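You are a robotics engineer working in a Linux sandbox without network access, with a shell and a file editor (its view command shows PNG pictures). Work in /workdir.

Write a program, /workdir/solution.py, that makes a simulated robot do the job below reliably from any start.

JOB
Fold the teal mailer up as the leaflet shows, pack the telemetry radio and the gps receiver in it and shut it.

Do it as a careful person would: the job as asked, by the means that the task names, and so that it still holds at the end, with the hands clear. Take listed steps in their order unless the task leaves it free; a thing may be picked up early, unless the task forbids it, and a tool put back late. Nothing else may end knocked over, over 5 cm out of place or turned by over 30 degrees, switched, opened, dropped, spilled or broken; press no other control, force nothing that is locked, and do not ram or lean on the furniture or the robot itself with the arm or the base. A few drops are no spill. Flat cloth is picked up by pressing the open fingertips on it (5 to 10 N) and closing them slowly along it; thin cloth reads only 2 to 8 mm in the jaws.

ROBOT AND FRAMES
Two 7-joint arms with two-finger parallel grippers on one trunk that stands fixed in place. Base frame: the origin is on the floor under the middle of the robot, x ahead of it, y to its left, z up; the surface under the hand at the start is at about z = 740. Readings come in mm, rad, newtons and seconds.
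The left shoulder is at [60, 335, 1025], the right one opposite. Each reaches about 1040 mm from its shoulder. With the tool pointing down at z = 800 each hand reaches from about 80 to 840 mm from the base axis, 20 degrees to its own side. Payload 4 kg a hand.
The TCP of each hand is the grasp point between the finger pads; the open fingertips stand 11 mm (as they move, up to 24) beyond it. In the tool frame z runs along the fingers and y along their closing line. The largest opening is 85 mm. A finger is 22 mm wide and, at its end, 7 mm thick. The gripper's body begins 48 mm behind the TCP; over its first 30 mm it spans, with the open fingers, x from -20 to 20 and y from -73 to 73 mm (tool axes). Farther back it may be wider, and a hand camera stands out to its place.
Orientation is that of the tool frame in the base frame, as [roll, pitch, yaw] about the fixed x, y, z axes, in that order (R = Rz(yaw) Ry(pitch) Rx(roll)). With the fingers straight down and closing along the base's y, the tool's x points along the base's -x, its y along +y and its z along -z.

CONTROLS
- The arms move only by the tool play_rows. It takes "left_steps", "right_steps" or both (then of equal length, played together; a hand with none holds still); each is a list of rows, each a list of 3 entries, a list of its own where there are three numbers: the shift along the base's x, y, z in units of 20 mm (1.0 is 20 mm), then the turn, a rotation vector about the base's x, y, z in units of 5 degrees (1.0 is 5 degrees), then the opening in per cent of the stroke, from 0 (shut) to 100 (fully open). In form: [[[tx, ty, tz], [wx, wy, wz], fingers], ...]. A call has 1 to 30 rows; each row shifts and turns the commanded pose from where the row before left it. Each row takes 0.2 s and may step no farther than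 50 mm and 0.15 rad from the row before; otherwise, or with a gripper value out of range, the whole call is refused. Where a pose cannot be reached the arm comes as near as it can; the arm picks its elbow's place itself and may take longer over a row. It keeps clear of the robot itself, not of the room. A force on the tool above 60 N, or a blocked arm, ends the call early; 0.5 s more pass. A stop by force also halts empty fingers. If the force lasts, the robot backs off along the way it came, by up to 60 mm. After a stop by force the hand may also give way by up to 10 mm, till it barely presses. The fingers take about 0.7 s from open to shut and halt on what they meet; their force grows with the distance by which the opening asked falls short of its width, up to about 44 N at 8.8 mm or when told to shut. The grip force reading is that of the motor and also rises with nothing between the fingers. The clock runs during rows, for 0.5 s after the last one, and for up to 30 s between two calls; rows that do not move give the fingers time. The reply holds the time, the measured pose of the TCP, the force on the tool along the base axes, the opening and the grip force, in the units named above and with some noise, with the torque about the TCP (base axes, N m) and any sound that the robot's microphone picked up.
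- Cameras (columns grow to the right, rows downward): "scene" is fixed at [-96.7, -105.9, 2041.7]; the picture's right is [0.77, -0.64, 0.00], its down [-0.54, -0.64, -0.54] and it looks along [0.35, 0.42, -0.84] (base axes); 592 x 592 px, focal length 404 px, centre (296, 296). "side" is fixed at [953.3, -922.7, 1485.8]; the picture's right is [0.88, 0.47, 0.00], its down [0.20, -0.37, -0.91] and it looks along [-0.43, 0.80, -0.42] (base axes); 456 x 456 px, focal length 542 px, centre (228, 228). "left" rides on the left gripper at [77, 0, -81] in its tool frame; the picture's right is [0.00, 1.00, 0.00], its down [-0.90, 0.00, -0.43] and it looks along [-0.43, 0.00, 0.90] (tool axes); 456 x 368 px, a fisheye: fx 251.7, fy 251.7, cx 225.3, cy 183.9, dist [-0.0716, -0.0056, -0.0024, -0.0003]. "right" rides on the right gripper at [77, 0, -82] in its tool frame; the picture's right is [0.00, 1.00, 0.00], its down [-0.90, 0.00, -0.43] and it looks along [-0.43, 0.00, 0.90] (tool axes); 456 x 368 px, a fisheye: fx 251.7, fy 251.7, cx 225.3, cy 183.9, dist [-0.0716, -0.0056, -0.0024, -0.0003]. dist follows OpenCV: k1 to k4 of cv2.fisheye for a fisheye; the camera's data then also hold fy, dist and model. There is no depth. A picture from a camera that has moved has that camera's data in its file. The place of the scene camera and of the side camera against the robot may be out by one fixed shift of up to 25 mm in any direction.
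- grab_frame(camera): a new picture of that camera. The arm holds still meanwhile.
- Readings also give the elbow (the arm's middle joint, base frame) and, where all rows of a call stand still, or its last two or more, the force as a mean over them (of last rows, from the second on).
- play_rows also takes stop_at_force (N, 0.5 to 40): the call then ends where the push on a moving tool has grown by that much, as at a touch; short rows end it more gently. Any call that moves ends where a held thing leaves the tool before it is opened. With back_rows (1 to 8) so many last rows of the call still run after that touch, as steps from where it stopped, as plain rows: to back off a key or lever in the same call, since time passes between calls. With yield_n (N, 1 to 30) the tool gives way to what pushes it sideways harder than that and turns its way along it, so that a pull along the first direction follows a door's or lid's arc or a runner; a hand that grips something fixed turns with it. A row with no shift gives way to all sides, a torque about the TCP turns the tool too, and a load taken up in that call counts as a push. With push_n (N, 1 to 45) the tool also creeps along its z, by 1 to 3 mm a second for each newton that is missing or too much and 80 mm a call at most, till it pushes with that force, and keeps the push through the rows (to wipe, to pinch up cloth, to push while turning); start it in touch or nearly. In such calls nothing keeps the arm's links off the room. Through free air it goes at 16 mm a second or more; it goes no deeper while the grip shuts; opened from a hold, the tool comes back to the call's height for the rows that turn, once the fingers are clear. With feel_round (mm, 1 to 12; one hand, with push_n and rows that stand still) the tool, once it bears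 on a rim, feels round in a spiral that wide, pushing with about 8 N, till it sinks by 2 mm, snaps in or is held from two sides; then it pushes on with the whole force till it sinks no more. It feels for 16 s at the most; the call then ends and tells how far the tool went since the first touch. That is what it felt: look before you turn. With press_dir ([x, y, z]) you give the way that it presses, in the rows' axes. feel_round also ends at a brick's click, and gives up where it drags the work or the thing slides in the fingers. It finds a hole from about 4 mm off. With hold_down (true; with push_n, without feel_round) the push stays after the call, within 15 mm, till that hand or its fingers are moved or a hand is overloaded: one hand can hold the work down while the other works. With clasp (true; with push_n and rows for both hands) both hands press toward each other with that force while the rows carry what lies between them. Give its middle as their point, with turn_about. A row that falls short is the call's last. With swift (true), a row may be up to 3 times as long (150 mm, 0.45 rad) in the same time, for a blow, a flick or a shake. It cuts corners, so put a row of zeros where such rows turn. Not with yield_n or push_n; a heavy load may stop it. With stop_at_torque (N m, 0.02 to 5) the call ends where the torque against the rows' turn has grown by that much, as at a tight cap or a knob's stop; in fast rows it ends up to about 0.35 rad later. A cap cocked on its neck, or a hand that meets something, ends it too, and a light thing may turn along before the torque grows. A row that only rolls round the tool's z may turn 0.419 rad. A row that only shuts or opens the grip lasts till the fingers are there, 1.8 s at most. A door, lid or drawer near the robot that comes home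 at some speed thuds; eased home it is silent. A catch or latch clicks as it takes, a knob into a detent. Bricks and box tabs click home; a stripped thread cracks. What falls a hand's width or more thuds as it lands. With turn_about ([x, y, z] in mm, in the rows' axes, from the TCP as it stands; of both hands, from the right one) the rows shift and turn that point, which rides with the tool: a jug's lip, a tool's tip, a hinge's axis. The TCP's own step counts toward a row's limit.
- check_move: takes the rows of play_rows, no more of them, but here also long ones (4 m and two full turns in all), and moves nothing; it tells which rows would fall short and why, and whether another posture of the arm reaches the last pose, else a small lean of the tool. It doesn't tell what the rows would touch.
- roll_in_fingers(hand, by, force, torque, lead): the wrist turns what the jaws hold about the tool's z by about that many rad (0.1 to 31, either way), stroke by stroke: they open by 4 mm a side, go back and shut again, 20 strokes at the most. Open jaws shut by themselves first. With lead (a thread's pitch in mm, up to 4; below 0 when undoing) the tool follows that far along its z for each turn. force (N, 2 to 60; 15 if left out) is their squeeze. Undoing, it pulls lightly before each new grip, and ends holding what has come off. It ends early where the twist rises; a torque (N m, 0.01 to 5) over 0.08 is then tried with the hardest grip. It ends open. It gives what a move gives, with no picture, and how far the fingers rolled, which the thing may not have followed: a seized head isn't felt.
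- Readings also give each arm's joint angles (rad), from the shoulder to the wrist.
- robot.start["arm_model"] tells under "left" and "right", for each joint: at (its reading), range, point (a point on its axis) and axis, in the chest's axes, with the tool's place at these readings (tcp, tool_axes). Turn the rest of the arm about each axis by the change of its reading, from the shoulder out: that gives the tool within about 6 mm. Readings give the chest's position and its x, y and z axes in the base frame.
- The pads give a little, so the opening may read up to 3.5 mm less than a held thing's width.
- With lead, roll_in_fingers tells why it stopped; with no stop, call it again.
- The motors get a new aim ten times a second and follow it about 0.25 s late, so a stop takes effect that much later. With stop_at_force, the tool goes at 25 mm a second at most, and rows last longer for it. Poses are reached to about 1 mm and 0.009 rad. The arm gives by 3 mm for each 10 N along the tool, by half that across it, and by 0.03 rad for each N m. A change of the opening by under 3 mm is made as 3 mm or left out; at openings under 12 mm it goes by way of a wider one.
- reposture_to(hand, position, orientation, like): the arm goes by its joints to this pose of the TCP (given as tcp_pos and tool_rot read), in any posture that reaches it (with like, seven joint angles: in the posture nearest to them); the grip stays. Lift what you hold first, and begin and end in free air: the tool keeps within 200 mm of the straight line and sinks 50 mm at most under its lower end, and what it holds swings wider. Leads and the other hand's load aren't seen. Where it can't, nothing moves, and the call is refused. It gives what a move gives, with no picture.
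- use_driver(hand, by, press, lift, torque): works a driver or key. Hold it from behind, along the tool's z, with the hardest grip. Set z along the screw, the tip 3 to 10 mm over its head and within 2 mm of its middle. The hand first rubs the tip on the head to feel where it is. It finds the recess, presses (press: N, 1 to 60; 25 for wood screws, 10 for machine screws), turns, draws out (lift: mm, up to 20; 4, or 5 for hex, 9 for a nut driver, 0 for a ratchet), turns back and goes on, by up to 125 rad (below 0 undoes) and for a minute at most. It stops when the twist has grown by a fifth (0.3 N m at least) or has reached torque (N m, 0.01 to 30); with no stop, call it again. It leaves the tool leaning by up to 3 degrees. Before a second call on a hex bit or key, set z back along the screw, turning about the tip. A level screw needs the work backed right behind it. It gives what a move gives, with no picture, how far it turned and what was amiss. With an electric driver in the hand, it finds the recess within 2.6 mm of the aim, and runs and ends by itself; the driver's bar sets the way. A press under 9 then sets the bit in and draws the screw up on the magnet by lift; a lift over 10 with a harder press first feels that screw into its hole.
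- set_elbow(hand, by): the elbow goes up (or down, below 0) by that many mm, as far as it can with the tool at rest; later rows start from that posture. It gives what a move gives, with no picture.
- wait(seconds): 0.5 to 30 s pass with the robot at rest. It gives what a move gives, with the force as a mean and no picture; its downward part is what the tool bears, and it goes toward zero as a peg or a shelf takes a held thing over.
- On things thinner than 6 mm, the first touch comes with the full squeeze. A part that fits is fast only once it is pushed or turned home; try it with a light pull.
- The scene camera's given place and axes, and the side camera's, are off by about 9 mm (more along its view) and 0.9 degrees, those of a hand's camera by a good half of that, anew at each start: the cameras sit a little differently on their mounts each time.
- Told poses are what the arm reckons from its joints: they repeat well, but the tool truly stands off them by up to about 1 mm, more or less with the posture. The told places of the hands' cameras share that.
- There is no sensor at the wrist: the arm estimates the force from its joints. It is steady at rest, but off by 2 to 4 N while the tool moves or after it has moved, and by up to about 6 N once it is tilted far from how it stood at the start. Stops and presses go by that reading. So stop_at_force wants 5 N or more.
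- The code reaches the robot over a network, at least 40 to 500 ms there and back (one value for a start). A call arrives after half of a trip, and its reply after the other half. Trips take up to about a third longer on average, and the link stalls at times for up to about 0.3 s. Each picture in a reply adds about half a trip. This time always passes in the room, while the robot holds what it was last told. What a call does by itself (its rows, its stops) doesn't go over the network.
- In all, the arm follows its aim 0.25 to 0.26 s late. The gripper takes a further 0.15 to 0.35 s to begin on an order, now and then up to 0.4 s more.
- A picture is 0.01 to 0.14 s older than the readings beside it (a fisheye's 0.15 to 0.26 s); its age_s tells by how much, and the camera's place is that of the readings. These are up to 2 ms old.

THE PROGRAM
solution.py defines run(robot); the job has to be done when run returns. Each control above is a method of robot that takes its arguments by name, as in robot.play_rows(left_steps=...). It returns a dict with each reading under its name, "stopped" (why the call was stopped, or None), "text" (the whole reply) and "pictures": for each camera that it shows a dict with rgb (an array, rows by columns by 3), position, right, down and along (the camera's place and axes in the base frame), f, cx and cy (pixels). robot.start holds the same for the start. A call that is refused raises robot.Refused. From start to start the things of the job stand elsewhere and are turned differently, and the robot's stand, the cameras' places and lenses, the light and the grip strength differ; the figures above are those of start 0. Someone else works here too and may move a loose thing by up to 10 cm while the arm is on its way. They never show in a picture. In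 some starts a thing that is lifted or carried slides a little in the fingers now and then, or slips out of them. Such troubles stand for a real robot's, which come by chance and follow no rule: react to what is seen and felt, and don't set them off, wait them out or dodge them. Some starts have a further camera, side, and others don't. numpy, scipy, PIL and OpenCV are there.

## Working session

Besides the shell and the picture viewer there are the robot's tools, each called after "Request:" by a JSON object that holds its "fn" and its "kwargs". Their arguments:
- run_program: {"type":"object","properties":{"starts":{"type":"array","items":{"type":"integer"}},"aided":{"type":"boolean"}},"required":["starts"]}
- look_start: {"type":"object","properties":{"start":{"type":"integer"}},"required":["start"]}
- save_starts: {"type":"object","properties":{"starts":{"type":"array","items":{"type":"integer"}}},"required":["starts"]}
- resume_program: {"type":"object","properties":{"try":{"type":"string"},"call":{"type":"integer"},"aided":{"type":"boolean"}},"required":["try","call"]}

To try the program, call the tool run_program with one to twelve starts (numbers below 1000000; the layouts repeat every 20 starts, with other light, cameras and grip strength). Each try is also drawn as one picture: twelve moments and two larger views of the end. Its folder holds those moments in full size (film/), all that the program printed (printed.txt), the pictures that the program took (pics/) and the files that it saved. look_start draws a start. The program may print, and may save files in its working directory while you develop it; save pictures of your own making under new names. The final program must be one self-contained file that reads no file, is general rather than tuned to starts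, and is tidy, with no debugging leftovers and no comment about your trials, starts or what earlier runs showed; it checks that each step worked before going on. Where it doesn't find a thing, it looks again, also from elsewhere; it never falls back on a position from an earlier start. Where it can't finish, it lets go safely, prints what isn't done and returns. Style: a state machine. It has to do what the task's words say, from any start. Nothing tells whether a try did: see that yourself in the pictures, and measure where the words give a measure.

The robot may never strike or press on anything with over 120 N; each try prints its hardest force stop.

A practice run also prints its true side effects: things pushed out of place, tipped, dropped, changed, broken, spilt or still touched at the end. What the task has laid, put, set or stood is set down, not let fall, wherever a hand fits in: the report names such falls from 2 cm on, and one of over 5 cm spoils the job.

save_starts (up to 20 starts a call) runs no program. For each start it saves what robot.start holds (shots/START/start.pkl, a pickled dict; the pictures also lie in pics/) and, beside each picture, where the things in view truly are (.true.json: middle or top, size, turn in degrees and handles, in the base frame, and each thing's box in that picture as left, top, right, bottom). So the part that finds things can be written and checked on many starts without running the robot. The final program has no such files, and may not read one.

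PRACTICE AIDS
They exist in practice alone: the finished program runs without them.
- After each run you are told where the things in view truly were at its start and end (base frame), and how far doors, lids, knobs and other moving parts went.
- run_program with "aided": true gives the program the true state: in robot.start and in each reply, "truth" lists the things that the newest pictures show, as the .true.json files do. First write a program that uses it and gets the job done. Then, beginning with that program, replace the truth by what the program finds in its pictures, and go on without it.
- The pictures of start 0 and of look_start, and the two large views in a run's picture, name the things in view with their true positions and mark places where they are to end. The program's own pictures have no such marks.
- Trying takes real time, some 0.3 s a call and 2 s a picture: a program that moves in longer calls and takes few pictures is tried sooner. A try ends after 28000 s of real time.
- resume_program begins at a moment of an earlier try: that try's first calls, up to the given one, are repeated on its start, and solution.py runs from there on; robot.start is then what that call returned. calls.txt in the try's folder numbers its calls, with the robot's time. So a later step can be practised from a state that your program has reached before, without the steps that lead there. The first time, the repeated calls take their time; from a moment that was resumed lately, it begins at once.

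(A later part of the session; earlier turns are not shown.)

```bash
cd /workdir; cat runs/036_start9/log.txt | cut -c1-150
```

```text
  survey pose(-51.7,492.5,-6.6) err(0.3,-0.3,-0.0)  gps(285,532,0) err(1,-1,0) z8 t0 tel(-351,587,13) err(3,-2,-6) z8 t0 lid 1 (40,380,0) wall (0,495,
#25 43s slide (40,380,0)
  look pose(40.5,378.3,-0.8) err(0.2,-0.7,-0.0)  cpu0.2
#34 73s bend tuck 
  look pose(41.4,377.2,-1.1) err(0.4,0.0,0.1) T=18/18? cpu0.2
#50 106s raise lid 
    #64 l(-141,-22,12) F(0,0,-1) w40  stopped in row 3 (left hand): the held thing left the tool
  look pose(40.3,377.7,-1.2) err(0.3,0.3,0.1) B=84/83 LID=2/1 T=18/19 cpu0.8
#68 156s slide (0,495,0)
  look pose(0.3,498.7,-0.5) err(0.0,-0.3,-0.1)  cpu0.7
#77 175s raise front 
    #78 r(55,8,66) F(1,0,1) w0 RBE=-5 B=78 LBE=-5 T=19 |0,0,0
    #83 l(-14,-131,89) F(-1,-2,-1) w69  |0,0,0
    #84 l(-14,-129,0) F(-1,-1,1) w69  |0,0,0
    #85 l(-15,-117,0) F(-2,-15,3) w70  |-1,6,-1
    #86 l(-14,-97,34) F(0,-1,-2) w69 F=2 |-1,9,-1
    #87 l(-14,-127,103) F(0,-1,1) w69  |-1,9,-1
    #88 l(-35,-127,3) F(1,-2,0) w0  |-1,9,-1
    #89 l(-35,-31,42) F(1,-2,-2) w0  |-1,9,-1
    #90 l(-35,-17,28) F(1,-1,0) w0  |-1,9,-1
    #91  |-1,9,-1
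    #92 l(-35,-81,41) F(2,0,-1) w0  |-1,9,-1
    #93 l(-95,-109,120) F(-1,-3,-1) w0  |-1,9,-1
  look pose(-0.6,503.2,-1.9) err(-0.3,-0.8,-0.0) F=-2/2? cpu0.8
#97 224s raise front 
    #98 r(56,9,67) F(0,0,1) w0  |0,1,0
    #103 l(-14,-128,90) F(0,-2,-2) w70  |0,1,0
    #104 l(-13,-130,0) F(1,-3,1) w70  |0,1,0
    #105 l(-14,-117,0) F(-4,-14,6) w70  |-1,7,-1
    #106 l(-15,-105,33) F(-4,-12,2) w70 F=36 |-1,8,-1
    #107 l(-13,-128,104) F(-1,-2,0) w70 F=13 |-1,8,-1
    #108 l(-35,-129,3) F(-1,-2,-1) w0  |-1,8,-1
    #109 l(-34,-32,43) F(1,-4,1) w0 F=119 |-2,9,-1
    #110 l(-34,-18,32) F(0,-6,5) w0 RFE=-7 LFE=-7 F=139 |-2,9,-1
    #111 RFE=-10 LFE=-10 |-2,9,-1
    #112 l(-35,-82,40) F(1,-3,-2) w0 RFE=0 LFE=0 F=83 |-2,9,-1
    #113 l(-95,-111,120) F(0,-1,-1) w0  |-2,9,-1
  look pose(-1.4,508.6,-3.6) err(-0.4,-0.4,0.0) F=84/83? cpu0.7
#117 279s bend inner right 
  look pose(-1.0,509.4,-3.6) err(0.0,-0.2,0.0) RI=25/22 cpu0.7
#131 309s bend inner left 
  look pose(-1.5,510.1,-3.5) err(-0.3,-0.3,0.1) LI=24/20 cpu0.7
#145 337s fold ears left 
  look pose(1.5,515.5,-7.3) err(0.5,-0.3,0.1) F=67/67? B=67/68 LFE=100/100 LBE=94/92 cpu0.8
#166 386s slide (0,495,0)
  look pose(-0.9,500.8,-2.2) err(0.3,-0.2,0.1)  cpu0.7
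#175 405s right walls left 
  look pose(-1.2,501.5,-2.5) err(-0.2,-0.3,0.1) F=84/83? B=82/83 LID=5/1 cpu0.7
#195 453s roll wall left 
    #196 r(56,-8,68) F(0,2,0) w0 RI=22 LI=20 LFE=100 B=83 LBE=92 RW=-7 |0,0,0
    #201 l(-231,0,129) F(-2,0,1) w0  |0,1,0
    #202 l(-221,0,8) F(0,-1,-1) w0  |0,1,0
    #203 l(-168,0,72) F(-1,3,-2) w0 LI=37 LT=8 LO=29 |0,1,0
    #204 l(-72,0,60) F(-2,4,-1) w67 LI=43 LT=12 LO=91 LBE=100 |0,1,0
    #205 l(-80,1,28) F(0,-1,5) w19 LI=131 LT=28 LFE=89 LBE=89 |0,1,0
    #206 l(-85,1,25) F(0,-1,2) w9 LI=121 LT=57 |0,1,0
    #207 l(-85,0,22) F(2,-3,-1) w16 LT=50 |0,1,0
    #208 l(-84,25,31) F(5,-4,1) w16 LT=47 |-1,2,0
    #209 l(-83,24,17) F(0,-8,27) w16 LI=102 LT=71 |-1,2,0
    #210 l(-86,25,17) F(-2,-8,28) w10 LI=110 |-1,2,0
    #211 l(-84,25,16) F(0,-6,23) w16 LI=93 LT=86 F=86 B=86 |-1,2,0 heard: click, click
    #212 l(-84,5,95) F(0,-2,-2) w30  |-1,2,0
  look pose(-1.0,502.2,-2.9) err(0.9,-0.5,0.0) F=89/87? B=91/88 LID=-4/1 LO=89/89 cpu0.7
#216 507s fold ears right 
  look pose(-0.2,501.5,-3.4) err(0.2,-0.4,-0.0) F=89/89? B=92/88 LID=-4/1 RFE=96/96? RBE=92/93 cpu0.3
#234 555s roll wall right 
    #235 l(-84,-16,100) F(0,-1,-1) w29 RFE=96 RBE=93 LT=84 F=89 B=88 |0,0,0
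    #236 l(-84,-5,31) F(0,-2,3) w9 LI=96 |1,1,0
    #237 r(230,0,128) F(1,1,0) w0  |0,0,0
    #238 r(221,-1,8) F(1,1,0) w0  |0,1,0
    #239 r(167,0,72) F(2,1,-2) w0 RT=9 RI=40 RO=26 |0,1,0
    #240 r(72,0,60) F(2,0,2) w68 RT=11 RI=45 RO=90 |0,0,0
    #241 r(80,0,28) F(-1,1,4) w18 RT=29 RI=132 RFE=90 RBE=90 |0,1,0
    #242 r(85,1,25) F(3,-1,7) w9 RT=57 RI=122 |0,1,1
    #243 r(84,0,22) F(-2,1,-1) w16 RT=48 |1,0,0
    #244 r(84,25,32) F(-1,-2,0) w16 RT=43 RI=124 |2,1,1
    #245 r(83,24,16) F(0,-6,31) w16 RT=73 RI=98 |2,0,0
    #246 r(86,24,16) F(0,-7,26) w9 RT=70 RI=109 |2,-1,1
    #247 r(84,25,15) F(0,-2,25) w16 RT=88 RI=92 |1,0,0 heard: click, click
    #248 r(85,5,95) F(0,0,0) w30  |-1,1,0
  look pose(-0.6,501.6,-2.8) err(0.1,-0.4,0.3) F=89/89? B=87/89 LID=4/1 RO=89/89 cpu0.7
#252 603s pack telemetry radio 
  picked cam18 lean12 w31.9 gps(285,532,0) err(1,-1,0) z8 t0 tel(-354,585,19) err(-1,-1,0) z8 t0
  look pose(-0.2,502.1,-3.1) err(0.6,0.1,0.0)  cpu0.1
  packed gps(285,532,0) err(1,-1,0) z8 t0 tel(-31,516,-56) in(-32,12,-52) err(0,1,3) z11 t0
#265 628s pack gps receiver 
  picked cam-120 lean19 w51.7 gps(282,529,0) err(-3,-4,0) z8 t0 tel(-31,516,-56) in(-32,12,-52) err(0,1,3) z11 t0
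  look pose(-0.6,502.1,-2.9) err(0.1,0.1,0.2)  cpu0.2
  packed gps(30,520,0) in(30,20,3) err(0,1,0) z11 t0 tel(-31,516,-56) in(-31,12,-53) err(0,1,3) z11 t0
#278 654s fold first wing 
  look pose(-1.3,503.5,-2.8) err(-0.3,1.0,0.2) LID=4/-1 LW=100/101 cpu0.2
#294 692s fold wing and tuck 
  look pose(-2.9,502.6,-3.0) err(0.1,-0.4,0.1) LID=3/-1 T=32/34 RW=104/103 cpu0.3
#323 757s fold wing and tuck 
  look pose(-3.8,502.7,-4.1) err(0.4,-0.5,0.1) LID=3/-1 T=57/60 RW=102/103 cpu0.2
#352 825s shut lid 
    #353 r(90,-32,130) F(2,0,0) w0 LW=100 RW=103 T=60 |0,0,0
    #358 l(-30,77,227) F(0,0,-2) w60  |0,1,0
    #359 l(-30,77,198) F(1,-2,-1) w60  |0,1,0
    #360 l(-30,55,175) F(1,0,1) w50 LID=2 T=73 |0,1,0
    #361 l(-30,34,149) F(-2,-4,11) w35 LID=11 T=115 |0,1,0
    #362 l(-31,7,124) F(-2,2,1) w39 B=91 LID=28 |0,6,-3
    #363 l(-30,-14,93) F(0,-1,2) w44 LID=54 T=110 |0,6,-3
    #364 l(-30,-17,80) F(-1,-4,2) w48 LID=64 T=107 |0,6,-3
    #366 r(176,-16,110) F(0,0,-1) w0 T=104 |0,10,-3
    #368 l(-30,-29,84) F(-1,-1,-1) w45  |-2,0,-1
    #369 l(-29,-40,66) F(0,0,1) w45 LID=82 T=96 |-1,-4,0
    #370 l(-29,-40,58) F(0,-2,1) w45 LID=90 T=89 |-1,-4,0
    #371  |-1,-4,0
    #372 l(-30,-40,137) F(-1,-1,-2) w45  |-1,-4,0
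  look pose(-5.1,498.1,-4.2) err(0.3,-1.1,0.0) LID=90/90? RW=92/103 cpu0.2
#375 874s END 
final 874s B=91 F=89 LBE=89 LFE=89 LI=96 LID=90 LO=89 LT=82 LW=100 RBE=89 RFE=89 RI=92 RO=89 RT=86 RW=103 T=89
```

```bash
cd /workdir; cat > lf <<'E'
#!/bin/bash
# lf run from_pattern to_pattern [cols]
sed -n "/$2/,/$3/p" /workdir/runs/$1*/log.txt | cut -c1-${4:-150}
E
chmod +x lf; echo == 2; grep -v "^    #" runs/036_start2/log.txt | cut -c1-130 | sed -n 8,60p;  ./lf 036_start2 "shut lid" "look"; echo == 5; ./lf 036_start5 "pack tele" "slide" | head -30; echo == 4;  ./lf 036_start4 "pack tele" "slide" | head -40
```

```text
== 2
#48 83s slide (-180,400,0)
  look pose(-179.3,401.9,2.0) err(-0.3,0.0,0.0)  cpu0.2
#57 96s bend tuck 
  look pose(-180.1,400.7,2.3) err(-0.4,0.4,-0.0) T=16/18? cpu0.2
#74 129s raise lid 
  look pose(-180.0,401.0,2.5) err(-0.3,0.8,-0.0) B=83/83 LID=2/1 T=19/19 cpu0.7
#92 174s slide (-90,495,12)
  look pose(-88.1,495.7,10.9) err(-0.4,0.8,-0.0)  cpu0.7
#101 192s raise front 
  look pose(-90.2,501.0,7.9) err(-0.2,0.8,0.0) F=81/81? cpu0.8
#121 236s bend inner right 
  look pose(-90.8,501.2,7.9) err(-0.0,1.2,0.1) RI=16/19 cpu0.7
#135 263s bend inner left 
  look pose(-91.3,501.7,8.1) err(-0.1,0.9,0.2) LI=23/22 cpu0.7
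#149 290s fold ears left 
  look pose(-91.2,503.2,7.1) err(-0.2,0.6,0.2) F=70/70? B=66/67 LFE=98/95 LBE=96/93 cpu0.8
#170 339s right walls left 
  look pose(-91.0,504.1,6.6) err(0.2,0.7,0.1) F=82/81? B=82/83 LID=3/1 cpu0.7
#190 380s roll wall left 
  look pose(-92.1,505.4,6.1) err(0.2,0.8,-0.1) F=88/87? B=89/87 LID=-1/1 LO=90/89 cpu0.7
#211 431s fold ears right 
  look pose(-91.3,504.2,6.1) err(0.3,0.1,0.1) F=90/89? B=90/88 RFE=96/96? RBE=92/94 LT=90/78 LI=90/100 cpu0.3
#229 474s roll wall right 
  look pose(-92.1,502.1,5.8) err(-0.2,-0.3,0.1) F=90/89? B=92/89 LID=-4/0 RO=90/89 LT=90/77 LI=90/101 cpu0.7
#247 518s pack telemetry radio 
  picked cam0 lean12 w31.9 gps(207,796,0) err(-5,-11,0) z8 t0 tel(-426,520,1) err(-3,1,1) z8 t0
  look pose(-91.9,502.0,5.8) err(0.0,-0.5,0.1) LT=90/77 LI=90/101 cpu0.2
  packed gps(207,796,0) err(-5,-11,0) z8 t0 tel(-122,510,-47) in(-30,11,-53) err(1,1,4) z11 t0
#260 540s pack gps receiver 
  picked cam-120 lean19 w50.4 gps(213,811,0) err(2,4,0) z8 t0 tel(-122,510,-47) in(-30,11,-53) err(1,1,4) z11 t0
  look pose(-92.3,502.1,5.8) err(-0.4,-0.3,0.1) LT=90/77 LI=90/101 cpu0.2
  packed gps(-70,515,0) in(23,11,-6) err(0,0,0) z11 t0 tel(-122,510,-47) in(-29,11,-53) err(1,1,4) z11 t0
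#275 567s fold first wing 
  look pose(-92.2,503.2,5.5) err(-0.1,0.2,-0.3) LT=90/77 LI=90/102 LW=104/100 cpu0.2
#291 601s fold wing and tuck 
  look pose(-93.5,506.0,5.3) err(0.6,2.7,-0.2) LID=-2/-1 T=51/56 RW=101/103 LT=90/77 LI=90/102 cpu0.3
#319 660s shut lid 
  look pose(-96.8,494.6,5.6) err(-0.1,0.9,0.1) LID=86/85? RW=92/103 LT=90/77 LI=90/102 cpu0.2
#344 705s END 
final 705s B=90 F=90 LBE=89 LFE=89 LI=102 LID=85 LO=89 LT=77 LW=100 RBE=89 RFE=89 RI=95 RO=89 RT=84 RW=103 T=94
#319 660s shut lid 
    #320 r(90,-33,129) F(-2,1,2) w0 LT=77 LW=100 B=90 T=56 RW=103 |-1,-3,0
    #325 l(-31,61,225) F(0,1,1) w60  |-1,-2,0
    #326 l(-29,60,196) F(0,-1,1) w60  |-1,-2,0
    #327 l(-29,39,171) F(0,0,4) w50 LID=4 T=80 |-1,-2,0
    #328 l(-29,22,143) F(0,-1,10) w36 LID=12 T=115 |-1,-2,0
    #329 l(-29,-5,118) F(-1,-3,6) w39 LID=38 |-1,-1,0
    #330 l(-29,-19,88) F(1,-3,9) w44 LID=58 |-2,0,-1
    #331 l(-29,-20,73) F(1,-1,7) w49 LID=69 T=112 |-2,1,-1
    #333 r(175,-15,111) F(0,0,2) w0  |-2,3,-1
    #335 l(-29,-36,78) F(1,1,3) w43 T=109 |-3,-10,0 stopped in row 4 (left hand): the held thing left the tool
    #336 l(-30,-37,79) F(2,-1,4) w43 T=107 |-3,-10,0
    #337 l(-30,-45,67) F(-1,-1,20) w44 F=90 LID=81 T=97 |-4,-13,1
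    #338 l(-30,-46,64) F(-2,-6,32) w47 LID=84 T=100 |-4,-12,0
    #339  |-4,-12,0
    #340 l(-30,-46,120) F(1,2,2) w42 T=94 |-4,-12,0 stopped in row 2 (left hand): the held thing left the tool
    #341 l(-30,-46,131) F(1,1,3) w43  |-4,-12,0
  look pose(-96.8,494.6,5.6) err(-0.1,0.9,0.1) LID=86/85? RW=92/103 LT=90/77 LI=90/102 cpu0.2
== 5
#272 612s pack telemetry radio 
  picked cam336 lean12 w32.1 tel(-279,666,156) err(-2,2,0) z8 t0 gps(282,496,0) err(-1,1,0) z8 t0
  look pose(-3.3,503.0,-3.3) err(0.6,0.0,0.0)  cpu0.2
  packed tel(-23,495,121) in(-19,-9,124) err(0,0,0) z11 t0 gps(282,496,0) err(-1,1,0) z8 t0
#285 635s pack gps receiver 
  picked cam-120 lean19 w51.2 tel(-23,495,121) in(-19,-9,124) err(0,0,0) z11 t0 gps(285,500,0) err(2,4,0) z8 t0
  look pose(-3.7,503.4,-3.3) err(0.2,0.4,0.0)  cpu0.2
  packed tel(-23,495,121) in(-19,-10,124) err(0,0,0) z11 t0 gps(20,511,0) in(24,9,3) err(0,0,0) z11 t0
#298 657s fold first wing 
  look pose(-3.0,505.2,-3.2) err(0.9,1.8,0.2) LW=101/100 cpu0.2
#314 691s fold wing and tuck 
  look pose(-3.0,505.2,-3.2) err(1.6,1.3,0.2) LID=0/-1 T=19/53 RW=0/103 cpu0.8
  TROUBLE Trouble('the mailer is not seen where and as it should be')
  look pose(-3.3,506.4,-3.7) err(1.3,2.5,-0.3) LID=0/-1 T=50/53 RW=14/103 cpu0.3
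#345 750s fold wing and tuck 
    #348 l(35,-25,32) F(0,-1,8) w0  stopped in row 1 (left hand): touch
  TROUBLE Trouble('something lies under the fingertips')
  look pose(-5.0,523.5,-12.9) err(0.8,-0.1,-0.1) LID=6/7 T=64/64 RW=17/103 cpu0.2
#353 765s slide (0,495,0)
== 4
#265 617s pack telemetry radio 
  picked cam28 lean12 w31.8 gps(310,715,0) err(0,2,0) z8 t0 tel(-350,697,29) err(1,0,0) z8 t0
  look pose(-2.0,520.6,-5.7) err(2.2,1.9,-0.1) LT=90/76 LI=90/102 cpu0.1
  packed gps(310,715,0) err(0,2,0) z8 t0 tel(-32,536,-58) in(-31,13,-53) err(1,1,4) z11 t0
#278 644s pack gps receiver 
  picked cam-135 lean19 w51.1 gps(316,719,0) err(6,7,0) z8 t0 tel(-32,536,-58) in(-31,13,-53) err(1,1,4) z11 t0
  look pose(-2.3,520.5,-5.6) err(1.9,1.7,-0.0) LT=90/76 LI=90/102 cpu0.2
  packed gps(23,526,0) in(24,8,6) err(3,1,0) z11 t0 tel(-32,536,-58) in(-31,13,-53) err(1,1,4) z11 t0
#291 670s fold first wing 
    #294 r(33,-28,18) F(1,-1,0) w0  stopped in row 1 (right hand): touch
  TROUBLE Trouble('something lies under the fingertips')
  look pose(-2.2,520.3,-5.6) err(2.0,1.5,-0.0) LT=90/76 LI=90/102 LW=0/0 cpu0.2
#299 686s fold first wing 
    #302 r(33,-27,17) F(1,1,-1) w0  stopped in row 1 (right hand): touch
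  TROUBLE Trouble('something lies under the fingertips')
  look pose(-2.6,520.2,-5.6) err(1.6,1.5,-0.0) LT=90/76 LI=90/102 LW=0/0 cpu0.2
#307 702s fold first wing 
  look pose(-1.7,521.1,-5.7) err(1.5,2.1,0.1) LT=90/76 LI=90/102 LW=104/103 cpu0.2
#323 745s fold wing and tuck 
  look pose(-1.7,521.1,-5.7) err(4.6,0.2,0.8) LID=0/-1 T=19/55 RW=0/103 cpu0.8
  TROUBLE Trouble('the mailer is not seen where and as it should be')
  look pose(-4.7,521.5,-6.5) err(1.6,0.6,-0.0) LID=-2/-1 T=55/55 RW=-4/103 cpu0.3
#355 810s fold wing and tuck 
    #358 l(34,-21,32) F(-1,-1,7) w0  stopped in row 1 (left hand): touch
  TROUBLE Trouble('something lies under the fingertips')
  look pose(-6.0,542.9,-16.8) err(2.1,0.3,-0.1) LID=6/7 T=65/65 RW=-4/103 cpu0.8
#363 827s slide (0,505,0)
```

```bash
cd /workdir && ls && wc -l src/* && cat src/a_base.py
```

```text
build.py
camlib.py
dev
dryf
dv
lf
ll
pics
runs
shots
solution.py
src
start0
summ.py
v
      0 src/__pycache__
    231 src/a_base.py
     97 src/b_model.py
    182 src/c_sight.py
    223 src/d_bench.py
    255 src/e_strokes.py
    539 src/f_job.py
   1527 totalwc: src/__pycache__: Is a directory
```

```bash
cd /workdir && cat src/b_model.py src/c_sight.py
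```

```text
from a_base import *
# ---------------------------------------------------------------- the mailer's shape

CARD = 2.7
Panel = namedtuple('Panel', 'parent hinge axis outline')


def cut_blank():
    """The panels as they lie flat, each with the crease that joins it to its parent."""
    def whole(*half):
        return np.array(list(half) + [(-x, y) for x, y in reversed(half)], float)

    panels = {
        'floor': Panel(None, None, None, whole((88.3, -54), (88.3, 54))),
        'front': Panel('floor', (0, -54), (-1, 0, 0),
                       whole((4.5, -102.5), (10, -108), (10.5, -112.5), (85, -112.5), (85, -54))),
        'back': Panel('floor', (0, 54), (1, 0, 0), whole((85, 54), (85, 113))),
        'lid': Panel('back', (0, 113), (1, 0, 0), whole((77, 113), (77, 217.5))),
        'tuck': Panel('lid', (0, 217.5), (1, 0, 0), whole((72, 217.5), (72, 252), (67, 264), (54, 270))),
    }
    for side in HAND:
        for name, parent, outline in (
                ('front ear', 'front', [(85, -110.3), (110, -109), (134.2, -95), (134.2, -58), (85, -57)]),
                ('back ear', 'back', [(85, 57), (134.2, 58), (134.2, 95), (110, 109), (85, 110.3)]),
                ('outer', 'floor', [(88.3, -55), (147.3, -55), (147.3, 55), (88.3, 55)]),
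                ('top', ('outer', side), [(147.3, -52), (154.2, -52), (154.2, 52), (147.3, 52)]),
                ('inner', ('top', side), [(154.2, -50), (211, -47), (211, 47), (154.2, 50)]),
                ('wing', 'lid', [(77, 115.3), (94, 121.5), (109, 133), (120, 147.5), (127, 163), (127, 193.5), (77, 211)])):
            outline = np.array(outline, float) * (side, 1)
            panels[name, side] = Panel(parent, (outline[0, 0], 0), (0, -side, 0), outline)
    return panels


PANELS = cut_blank()


def lineage(name):
    return [name] + lineage(PANELS[name].parent) if name else []


def fold(angles):
    """For each panel, the turn and the shift that take it from the flat blank to its folded place."""
    frames = {'floor': (np.eye(3), np.zeros(3))}
    for name, panel in PANELS.items():
        if panel.parent:
            axes, origin = frames[panel.parent]
            spin, hinge = turn(panel.axis, angles.get(name, 0.0)), vec(*panel.hinge, CARD / 2)
            frames[name] = axes @ spin, origin + axes @ (hinge - spin @ hinge)
    return frames


def underside(angles, name, x, y):
    """A point of the face that lay on the table, and that face's outward normal."""
    axes, origin = fold(angles)[name]
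    return axes @ vec(x, y, 0) + origin, -axes[:, 2]


def rim_samples(outline, spacing=5.0):
    """Points round a panel on both of its faces, each with a second one a little farther along."""
    pairs = []
    for a, b in zip(outline, np.roll(outline, -1, axis=0)):
        count = int(np.ceil(np.linalg.norm(b - a) / spacing))
        for point in a + np.outer((np.arange(count) + 0.5) / count, b - a):
            pairs += [[(*point, z), (*(point + unit(b - a)), z)] for z in (0, CARD)]
    return np.array(pairs)


def face_samples(outline, spacing=24.0):
    grid, contour = spacing * (np.arange(-12, 12) + 0.5), outline.astype(np.float32)
    points = [(x, y, CARD / 2) for x in grid for y in grid if cv2.pointPolygonTest(contour, (x, y), False) > 0]
    return np.reshape(points, (-1, 3))


def hull_samples(outline, spacing=10.0):
    points = [a + (b - a) * k for a, b in zip(outline, np.roll(outline, -1, axis=0))
              for k in np.linspace(0, 1, int(np.ceil(np.linalg.norm(b - a) / spacing)), endpoint=False)]
    return np.array([[(*p, z) for p in points] for z in (0, CARD)])


RIMS = {name: rim_samples(panel.outline) for name, panel in PANELS.items()}
FACES = {name: face_samples(panel.outline) for name, panel in PANELS.items()}
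HULLS = {name: hull_samples(panel.outline) for name, panel in PANELS.items()}
PLATES = {name: hull_samples(panel.outline, 30.0).mean(axis=0) for name, panel in PANELS.items()}


class Shape(namedtuple('Shape', 'pose angles')):
    """The mailer as it stands: its pose on the bench and the angles of its creases."""

    def points(self, samples, names=PANELS):
        frames = fold(self.angles)
        return [placed(samples[name] @ frames[name][0].T + frames[name][1], self.pose) for name in names]

    def bent(self, angles):
        return Shape(self.pose, {**self.angles, **angles})

    def angle(self, name):
        return self.angles.get(name, 0.0)
from b_model import *
# ---------------------------------------------------------------- pictures

class View:
    """A picture from a hand's camera. The mount is that camera's shared, self-calibrated correction."""

    def __init__(self, picture, side, mount):
        self.side, self.mount = side, mount
        axes = np.column_stack([picture['right'], picture['down'], picture['along']])
        self.axes = Rotation.from_matrix(BENCH_AXES.T @ axes).as_matrix()
        self.place = (np.asarray(picture['position']) - BENCH_ORIGIN) @ BENCH_AXES
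        self.focal = vec(picture['f'], picture.get('fy', picture['f']))
        self.centre = vec(picture['cx'], picture['cy'])
        self.lens = np.append(picture['dist'][::-1], 1.0)
        self.rgb = picture['rgb'].astype(np.float32)
        red, green, blue = cv2.split(cv2.GaussianBlur(self.rgb, (0, 0), 0.8))
        high, low = np.maximum.reduce([red, green, blue]), np.minimum.reduce([red, green, blue])
        self.teal = (np.minimum(green, blue) - red > 0.24 * (high + 20)) & (blue < 1.35 * green)
        self.orange = (red - blue > 0.3 * (high + 20)) & (np.abs(green - blue - 0.44 * (red - blue)) < 0.28 * (red - blue))
        self.neutral = np.clip((0.22 - (green - red) / (green + 8)) / 0.1, 0, 1) * ~self.orange
        pale = (high - low < 0.26 * high) & (low > 90)
        self.level = float(np.percentile(low[pale], 85)) if pale.sum() > 2000 else 200.0
        self.bare = pale & (low > 0.58 * self.level)
        self.evidence = self.teal.astype(np.float32) - self.bare

    def project(self, points, mount=None):
        mount = self.mount if mount is None else mount
        local = ((points - self.place) @ self.axes - mount[:3]) @ Rotation.from_rotvec(mount[3:], degrees=True).as_matrix()
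        radius = np.hypot(local[..., 0], local[..., 1]) + 1e-9
        angle = np.minimum(np.arctan2(radius, local[..., 2]), 1.45)
        return self.centre + self.focal * local[..., :2] * (angle * np.polyval(self.lens, angle ** 2) / radius)[..., None]

    def sees(self, pixels):
        size = vec(self.rgb.shape[1], self.rgb.shape[0])
        inside = ((pixels > 3) & (pixels < size - 4)).all(axis=-1)
        return inside & (np.linalg.norm((pixels - self.centre) / self.focal, axis=-1) < 0.86)

    def read(self, image, pixels):
        values = ndimage.map_coordinates(np.asarray(image, np.float32), [pixels[..., 1], pixels[..., 0]], order=1)
        return values * self.sees(pixels)

    def silhouette(self, shape, scale=1):
        mask = np.zeros((self.rgb.shape[0] * scale, self.rgb.shape[1] * scale), np.uint8)
        for hull in shape.points(HULLS):
            under, over = np.round(((self.project(hull) + 0.5) * scale - 0.5) * 16).astype(np.int32)
            for face in (under, over):
                cv2.fillPoly(mask, [face], 1, shift=4)
            for quad in np.stack([under, over, np.roll(over, 1, 0), np.roll(under, 1, 0)], axis=1):
                cv2.fillConvexPoly(mask, quad, 1, shift=4)
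        return mask

    def cover(self, shape, names, mask=None):
        """The pixels that some panels cover, roughly but fast, added to those of a mask."""
        mask = np.zeros(self.teal.shape, np.uint8) if mask is None else mask.copy()
        for plate in shape.points(PLATES, names):
            corners = [np.round(self.project(plate) * 16).astype(np.int32)]
            cv2.fillPoly(mask, corners, 1, shift=4)
        return mask

    def agreement(self, mask):
        """Teal pixels less bare ones under a mask."""
        return float(cv2.sumElems(self.evidence * mask)[0])

    def match_outline(self, shape, reach):
        """Pair the points of the shape's silhouette with the nearest edges between card and table."""
        pairs = self.project(np.concatenate(shape.points(RIMS)))
        pixels, along = pairs[:, 0], pairs[:, 1] - pairs[:, 0]
        normals = along[:, ::-1] * (1, -1) / (np.linalg.norm(along, axis=1, keepdims=True) + 1e-9)
        mask = self.silhouette(shape, 3)

        def covered(offset):
            spot = np.round((pixels + normals * offset + 0.5) * 3 - 0.5).astype(int)
            return mask[np.clip(spot[:, 1], 0, mask.shape[0] - 1), np.clip(spot[:, 0], 0, mask.shape[1] - 1)] > 0

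        normals[covered(1.5)] *= -1
        outer = ~covered(0.6) & ~covered(2) & ~covered(4) & covered(-1.5) & covered(-3.5)
        index = np.flatnonzero(outer & self.sees(pixels) & (np.linalg.norm(along, axis=1) > 0.2))
        pixels, normals = pixels[index], normals[index]
        offsets = np.arange(-reach - 2.5, reach + 2.6, 0.5)
        profile = self.read(self.rgb[..., 0], pixels[:, None] + normals[:, None] * offsets[:, None])
        slope = np.maximum(np.gradient(profile, axis=1), 0)
        peak = 5 + np.argmax((slope * np.exp(-0.5 * (offsets / reach) ** 2))[:, 5:-5], axis=1)
        window = peak[:, None] + np.arange(-4, 5)
        weights = np.take_along_axis(slope, window, axis=1)
        found = pixels + normals * ((weights * offsets[window]).sum(axis=1) / (weights.sum(axis=1) + 1e-6))[:, None]
        good = ((weights.sum(axis=1) > 0.2 * self.level) & (self.read(self.bare, found + 3 * normals) > 0.5)
                & (np.maximum(*(self.read(self.teal, found - k * normals) for k in (2.5, 5))) > 0.5))
        return index[good], normals[good], found[good]


Fit = namedtuple('Fit', 'shape edges share')


def refine(views, shape, creases=(), calibrate=False, reaches=(9, 5, 3, 2)):
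    """Fit the pose, some creases and, on demand, the cameras' mounts to the outlines in the views."""
    mounts = {view.side: view.mount for view in views} if calibrate else {}
    first = np.concatenate([shape.pose, [shape.angle(name) for name in creases], [0.0], *mounts.values()])
    prior = first * (np.arange(len(first)) < 3 + len(creases))
    spread = np.concatenate([(30, 30, 15), [6.0] * len(creases), [0.3], (3, 3, 3, 0.4, 0.4, 0.4) * len(mounts)])

    def shape_of(x):
        return Shape(x[:3], {**shape.angles, **dict(zip(creases, x[3:]))})

    def mounts_of(x):
        return dict(zip(mounts, x[4 + len(creases):].reshape(-1, 6)))

    def misses(x):
        points = np.concatenate(shape_of(x).points(RIMS))[:, 0]
        return np.concatenate([((view.project(points[index], mounts_of(x).get(view.side)) - found) * normals).sum(axis=1)
                               for view, (index, normals, found) in zip(views, matches)]) + x[3 + len(creases)]

    x = first.copy()
    for reach in reaches:
        matches = [view.match_outline(shape_of(x), reach) for view in views]
        miss = misses(x)
        slopes = np.column_stack([(misses(x + step) - miss) / 0.01 for step in 0.01 * np.eye(len(x))])
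        change = np.zeros(len(x))
        for width in (reach, reach / 2, reach / 4, reach / 4):
            weighted = slopes.T / (1 + ((miss + slopes @ change) / width) ** 2) ** 2
            change = -np.linalg.solve(weighted @ slopes + np.diag(spread ** -2.0),
                                      weighted @ miss + (x - prior) / spread ** 2)
        x += change
        for side, mount in mounts_of(x).items():
            mounts[side][:] = mount
    shape = shape_of(x)
    matches = [view.match_outline(shape, 8) for view in views]
    close = np.abs(misses(x)) < 1.5
    return Fit(shape, int(close.sum()), float(close.sum() / max(len(close), 1)))


def search(views, shape, reach, swing):
    """Find the shape within some reach and swing of its pose, by how much of it falls on teal."""
    points = np.concatenate(Shape((0, 0, 0), shape.angles).points(FACES))
    images = [cv2.GaussianBlur(view.evidence, (0, 0), 2) for view in views]

    def best(pose, reach, swing, step, twist):
        grid = np.arange(-reach, reach + 0.1, step)
        shifts = np.stack(np.meshgrid(pose[0] + grid, pose[1] + grid, 0), axis=-1).reshape(-1, 1, 3)
        for angle in pose[2] + np.arange(-swing, swing + 0.1, twist):
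            cloud = placed(points, (0, 0, angle)) + shifts
            scores = sum(view.read(image, view.project(cloud)).sum(axis=1) for view, image in zip(views, images))
            yield scores.max(), (*shifts[scores.argmax(), 0, :2], wrap(angle))

    starts = []
    for _, pose in sorted(best(shape.pose, reach, swing, 20, 10), reverse=True):
        if len(starts) < 4 and all(abs(wrap(pose[2] - other[2])) > 25 for other in starts):
            starts.append(pose)
    fits = [refine(views, Shape(vec(*max(best(pose, 20, 9, 5, 3))[1]), shape.angles)) for pose in starts]
    return max(fits, key=lambda fit: sum(view.agreement(view.cover(fit.shape, PANELS)) for view in views))


def scan(views, shape, names):
    """The angles of some creases that agree best with the views; where they cannot tell, the expected ones."""
    moving = [name for name in PANELS if set(lineage(name)) & set(names)]
    fixed = [view.cover(shape, [name for name in PANELS if name not in moving]) for view in views]
    expected = vec(*map(shape.angle, names))

    def merit(angles):
        bent = shape.bent(dict(zip(names, angles)))
        return (sum(view.agreement(view.cover(bent, moving, mask)) for view, mask in zip(views, fixed))
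                - 2 * np.abs(angles - expected).sum())

    def round_about(centre, offsets):
        return [centre + step for step in itertools.product(offsets, repeat=len(names))]

    rough = sorted(round_about(0 * expected, np.arange(0, 113, 7.0)), key=merit)[-3:] + [expected]
    best = max((angles for centre in rough for angles in round_about(centre, (-4, -2, 0, 2, 4))), key=merit)
    return shape.bent(dict(zip(names, best)))


def measure(views, shape, doubtful):
    """The mailer's shape, from about where it should be and with some creases in doubt."""
    chain = [name for name in ('back', 'lid') if name in doubtful]
    groups = [chain] * bool(chain) + [[name] for name in PANELS if name in doubtful and name not in chain]
    for reach in (0, 140):
        seen = (search(views, shape, reach, 40) if reach else refine(views, shape, reaches=(14, 9, 5))).shape
        for names in groups:
            seen = scan(views, seen, names)
        fit = refine(views, seen, [name for name in doubtful if seen.angle(name) > 2], reaches=(6, 4, 3, 2))
        if fit.edges > 60 and fit.share > 0.7:
            return fit.shape
    raise Trouble('the mailer is not seen where and as it should be')
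```

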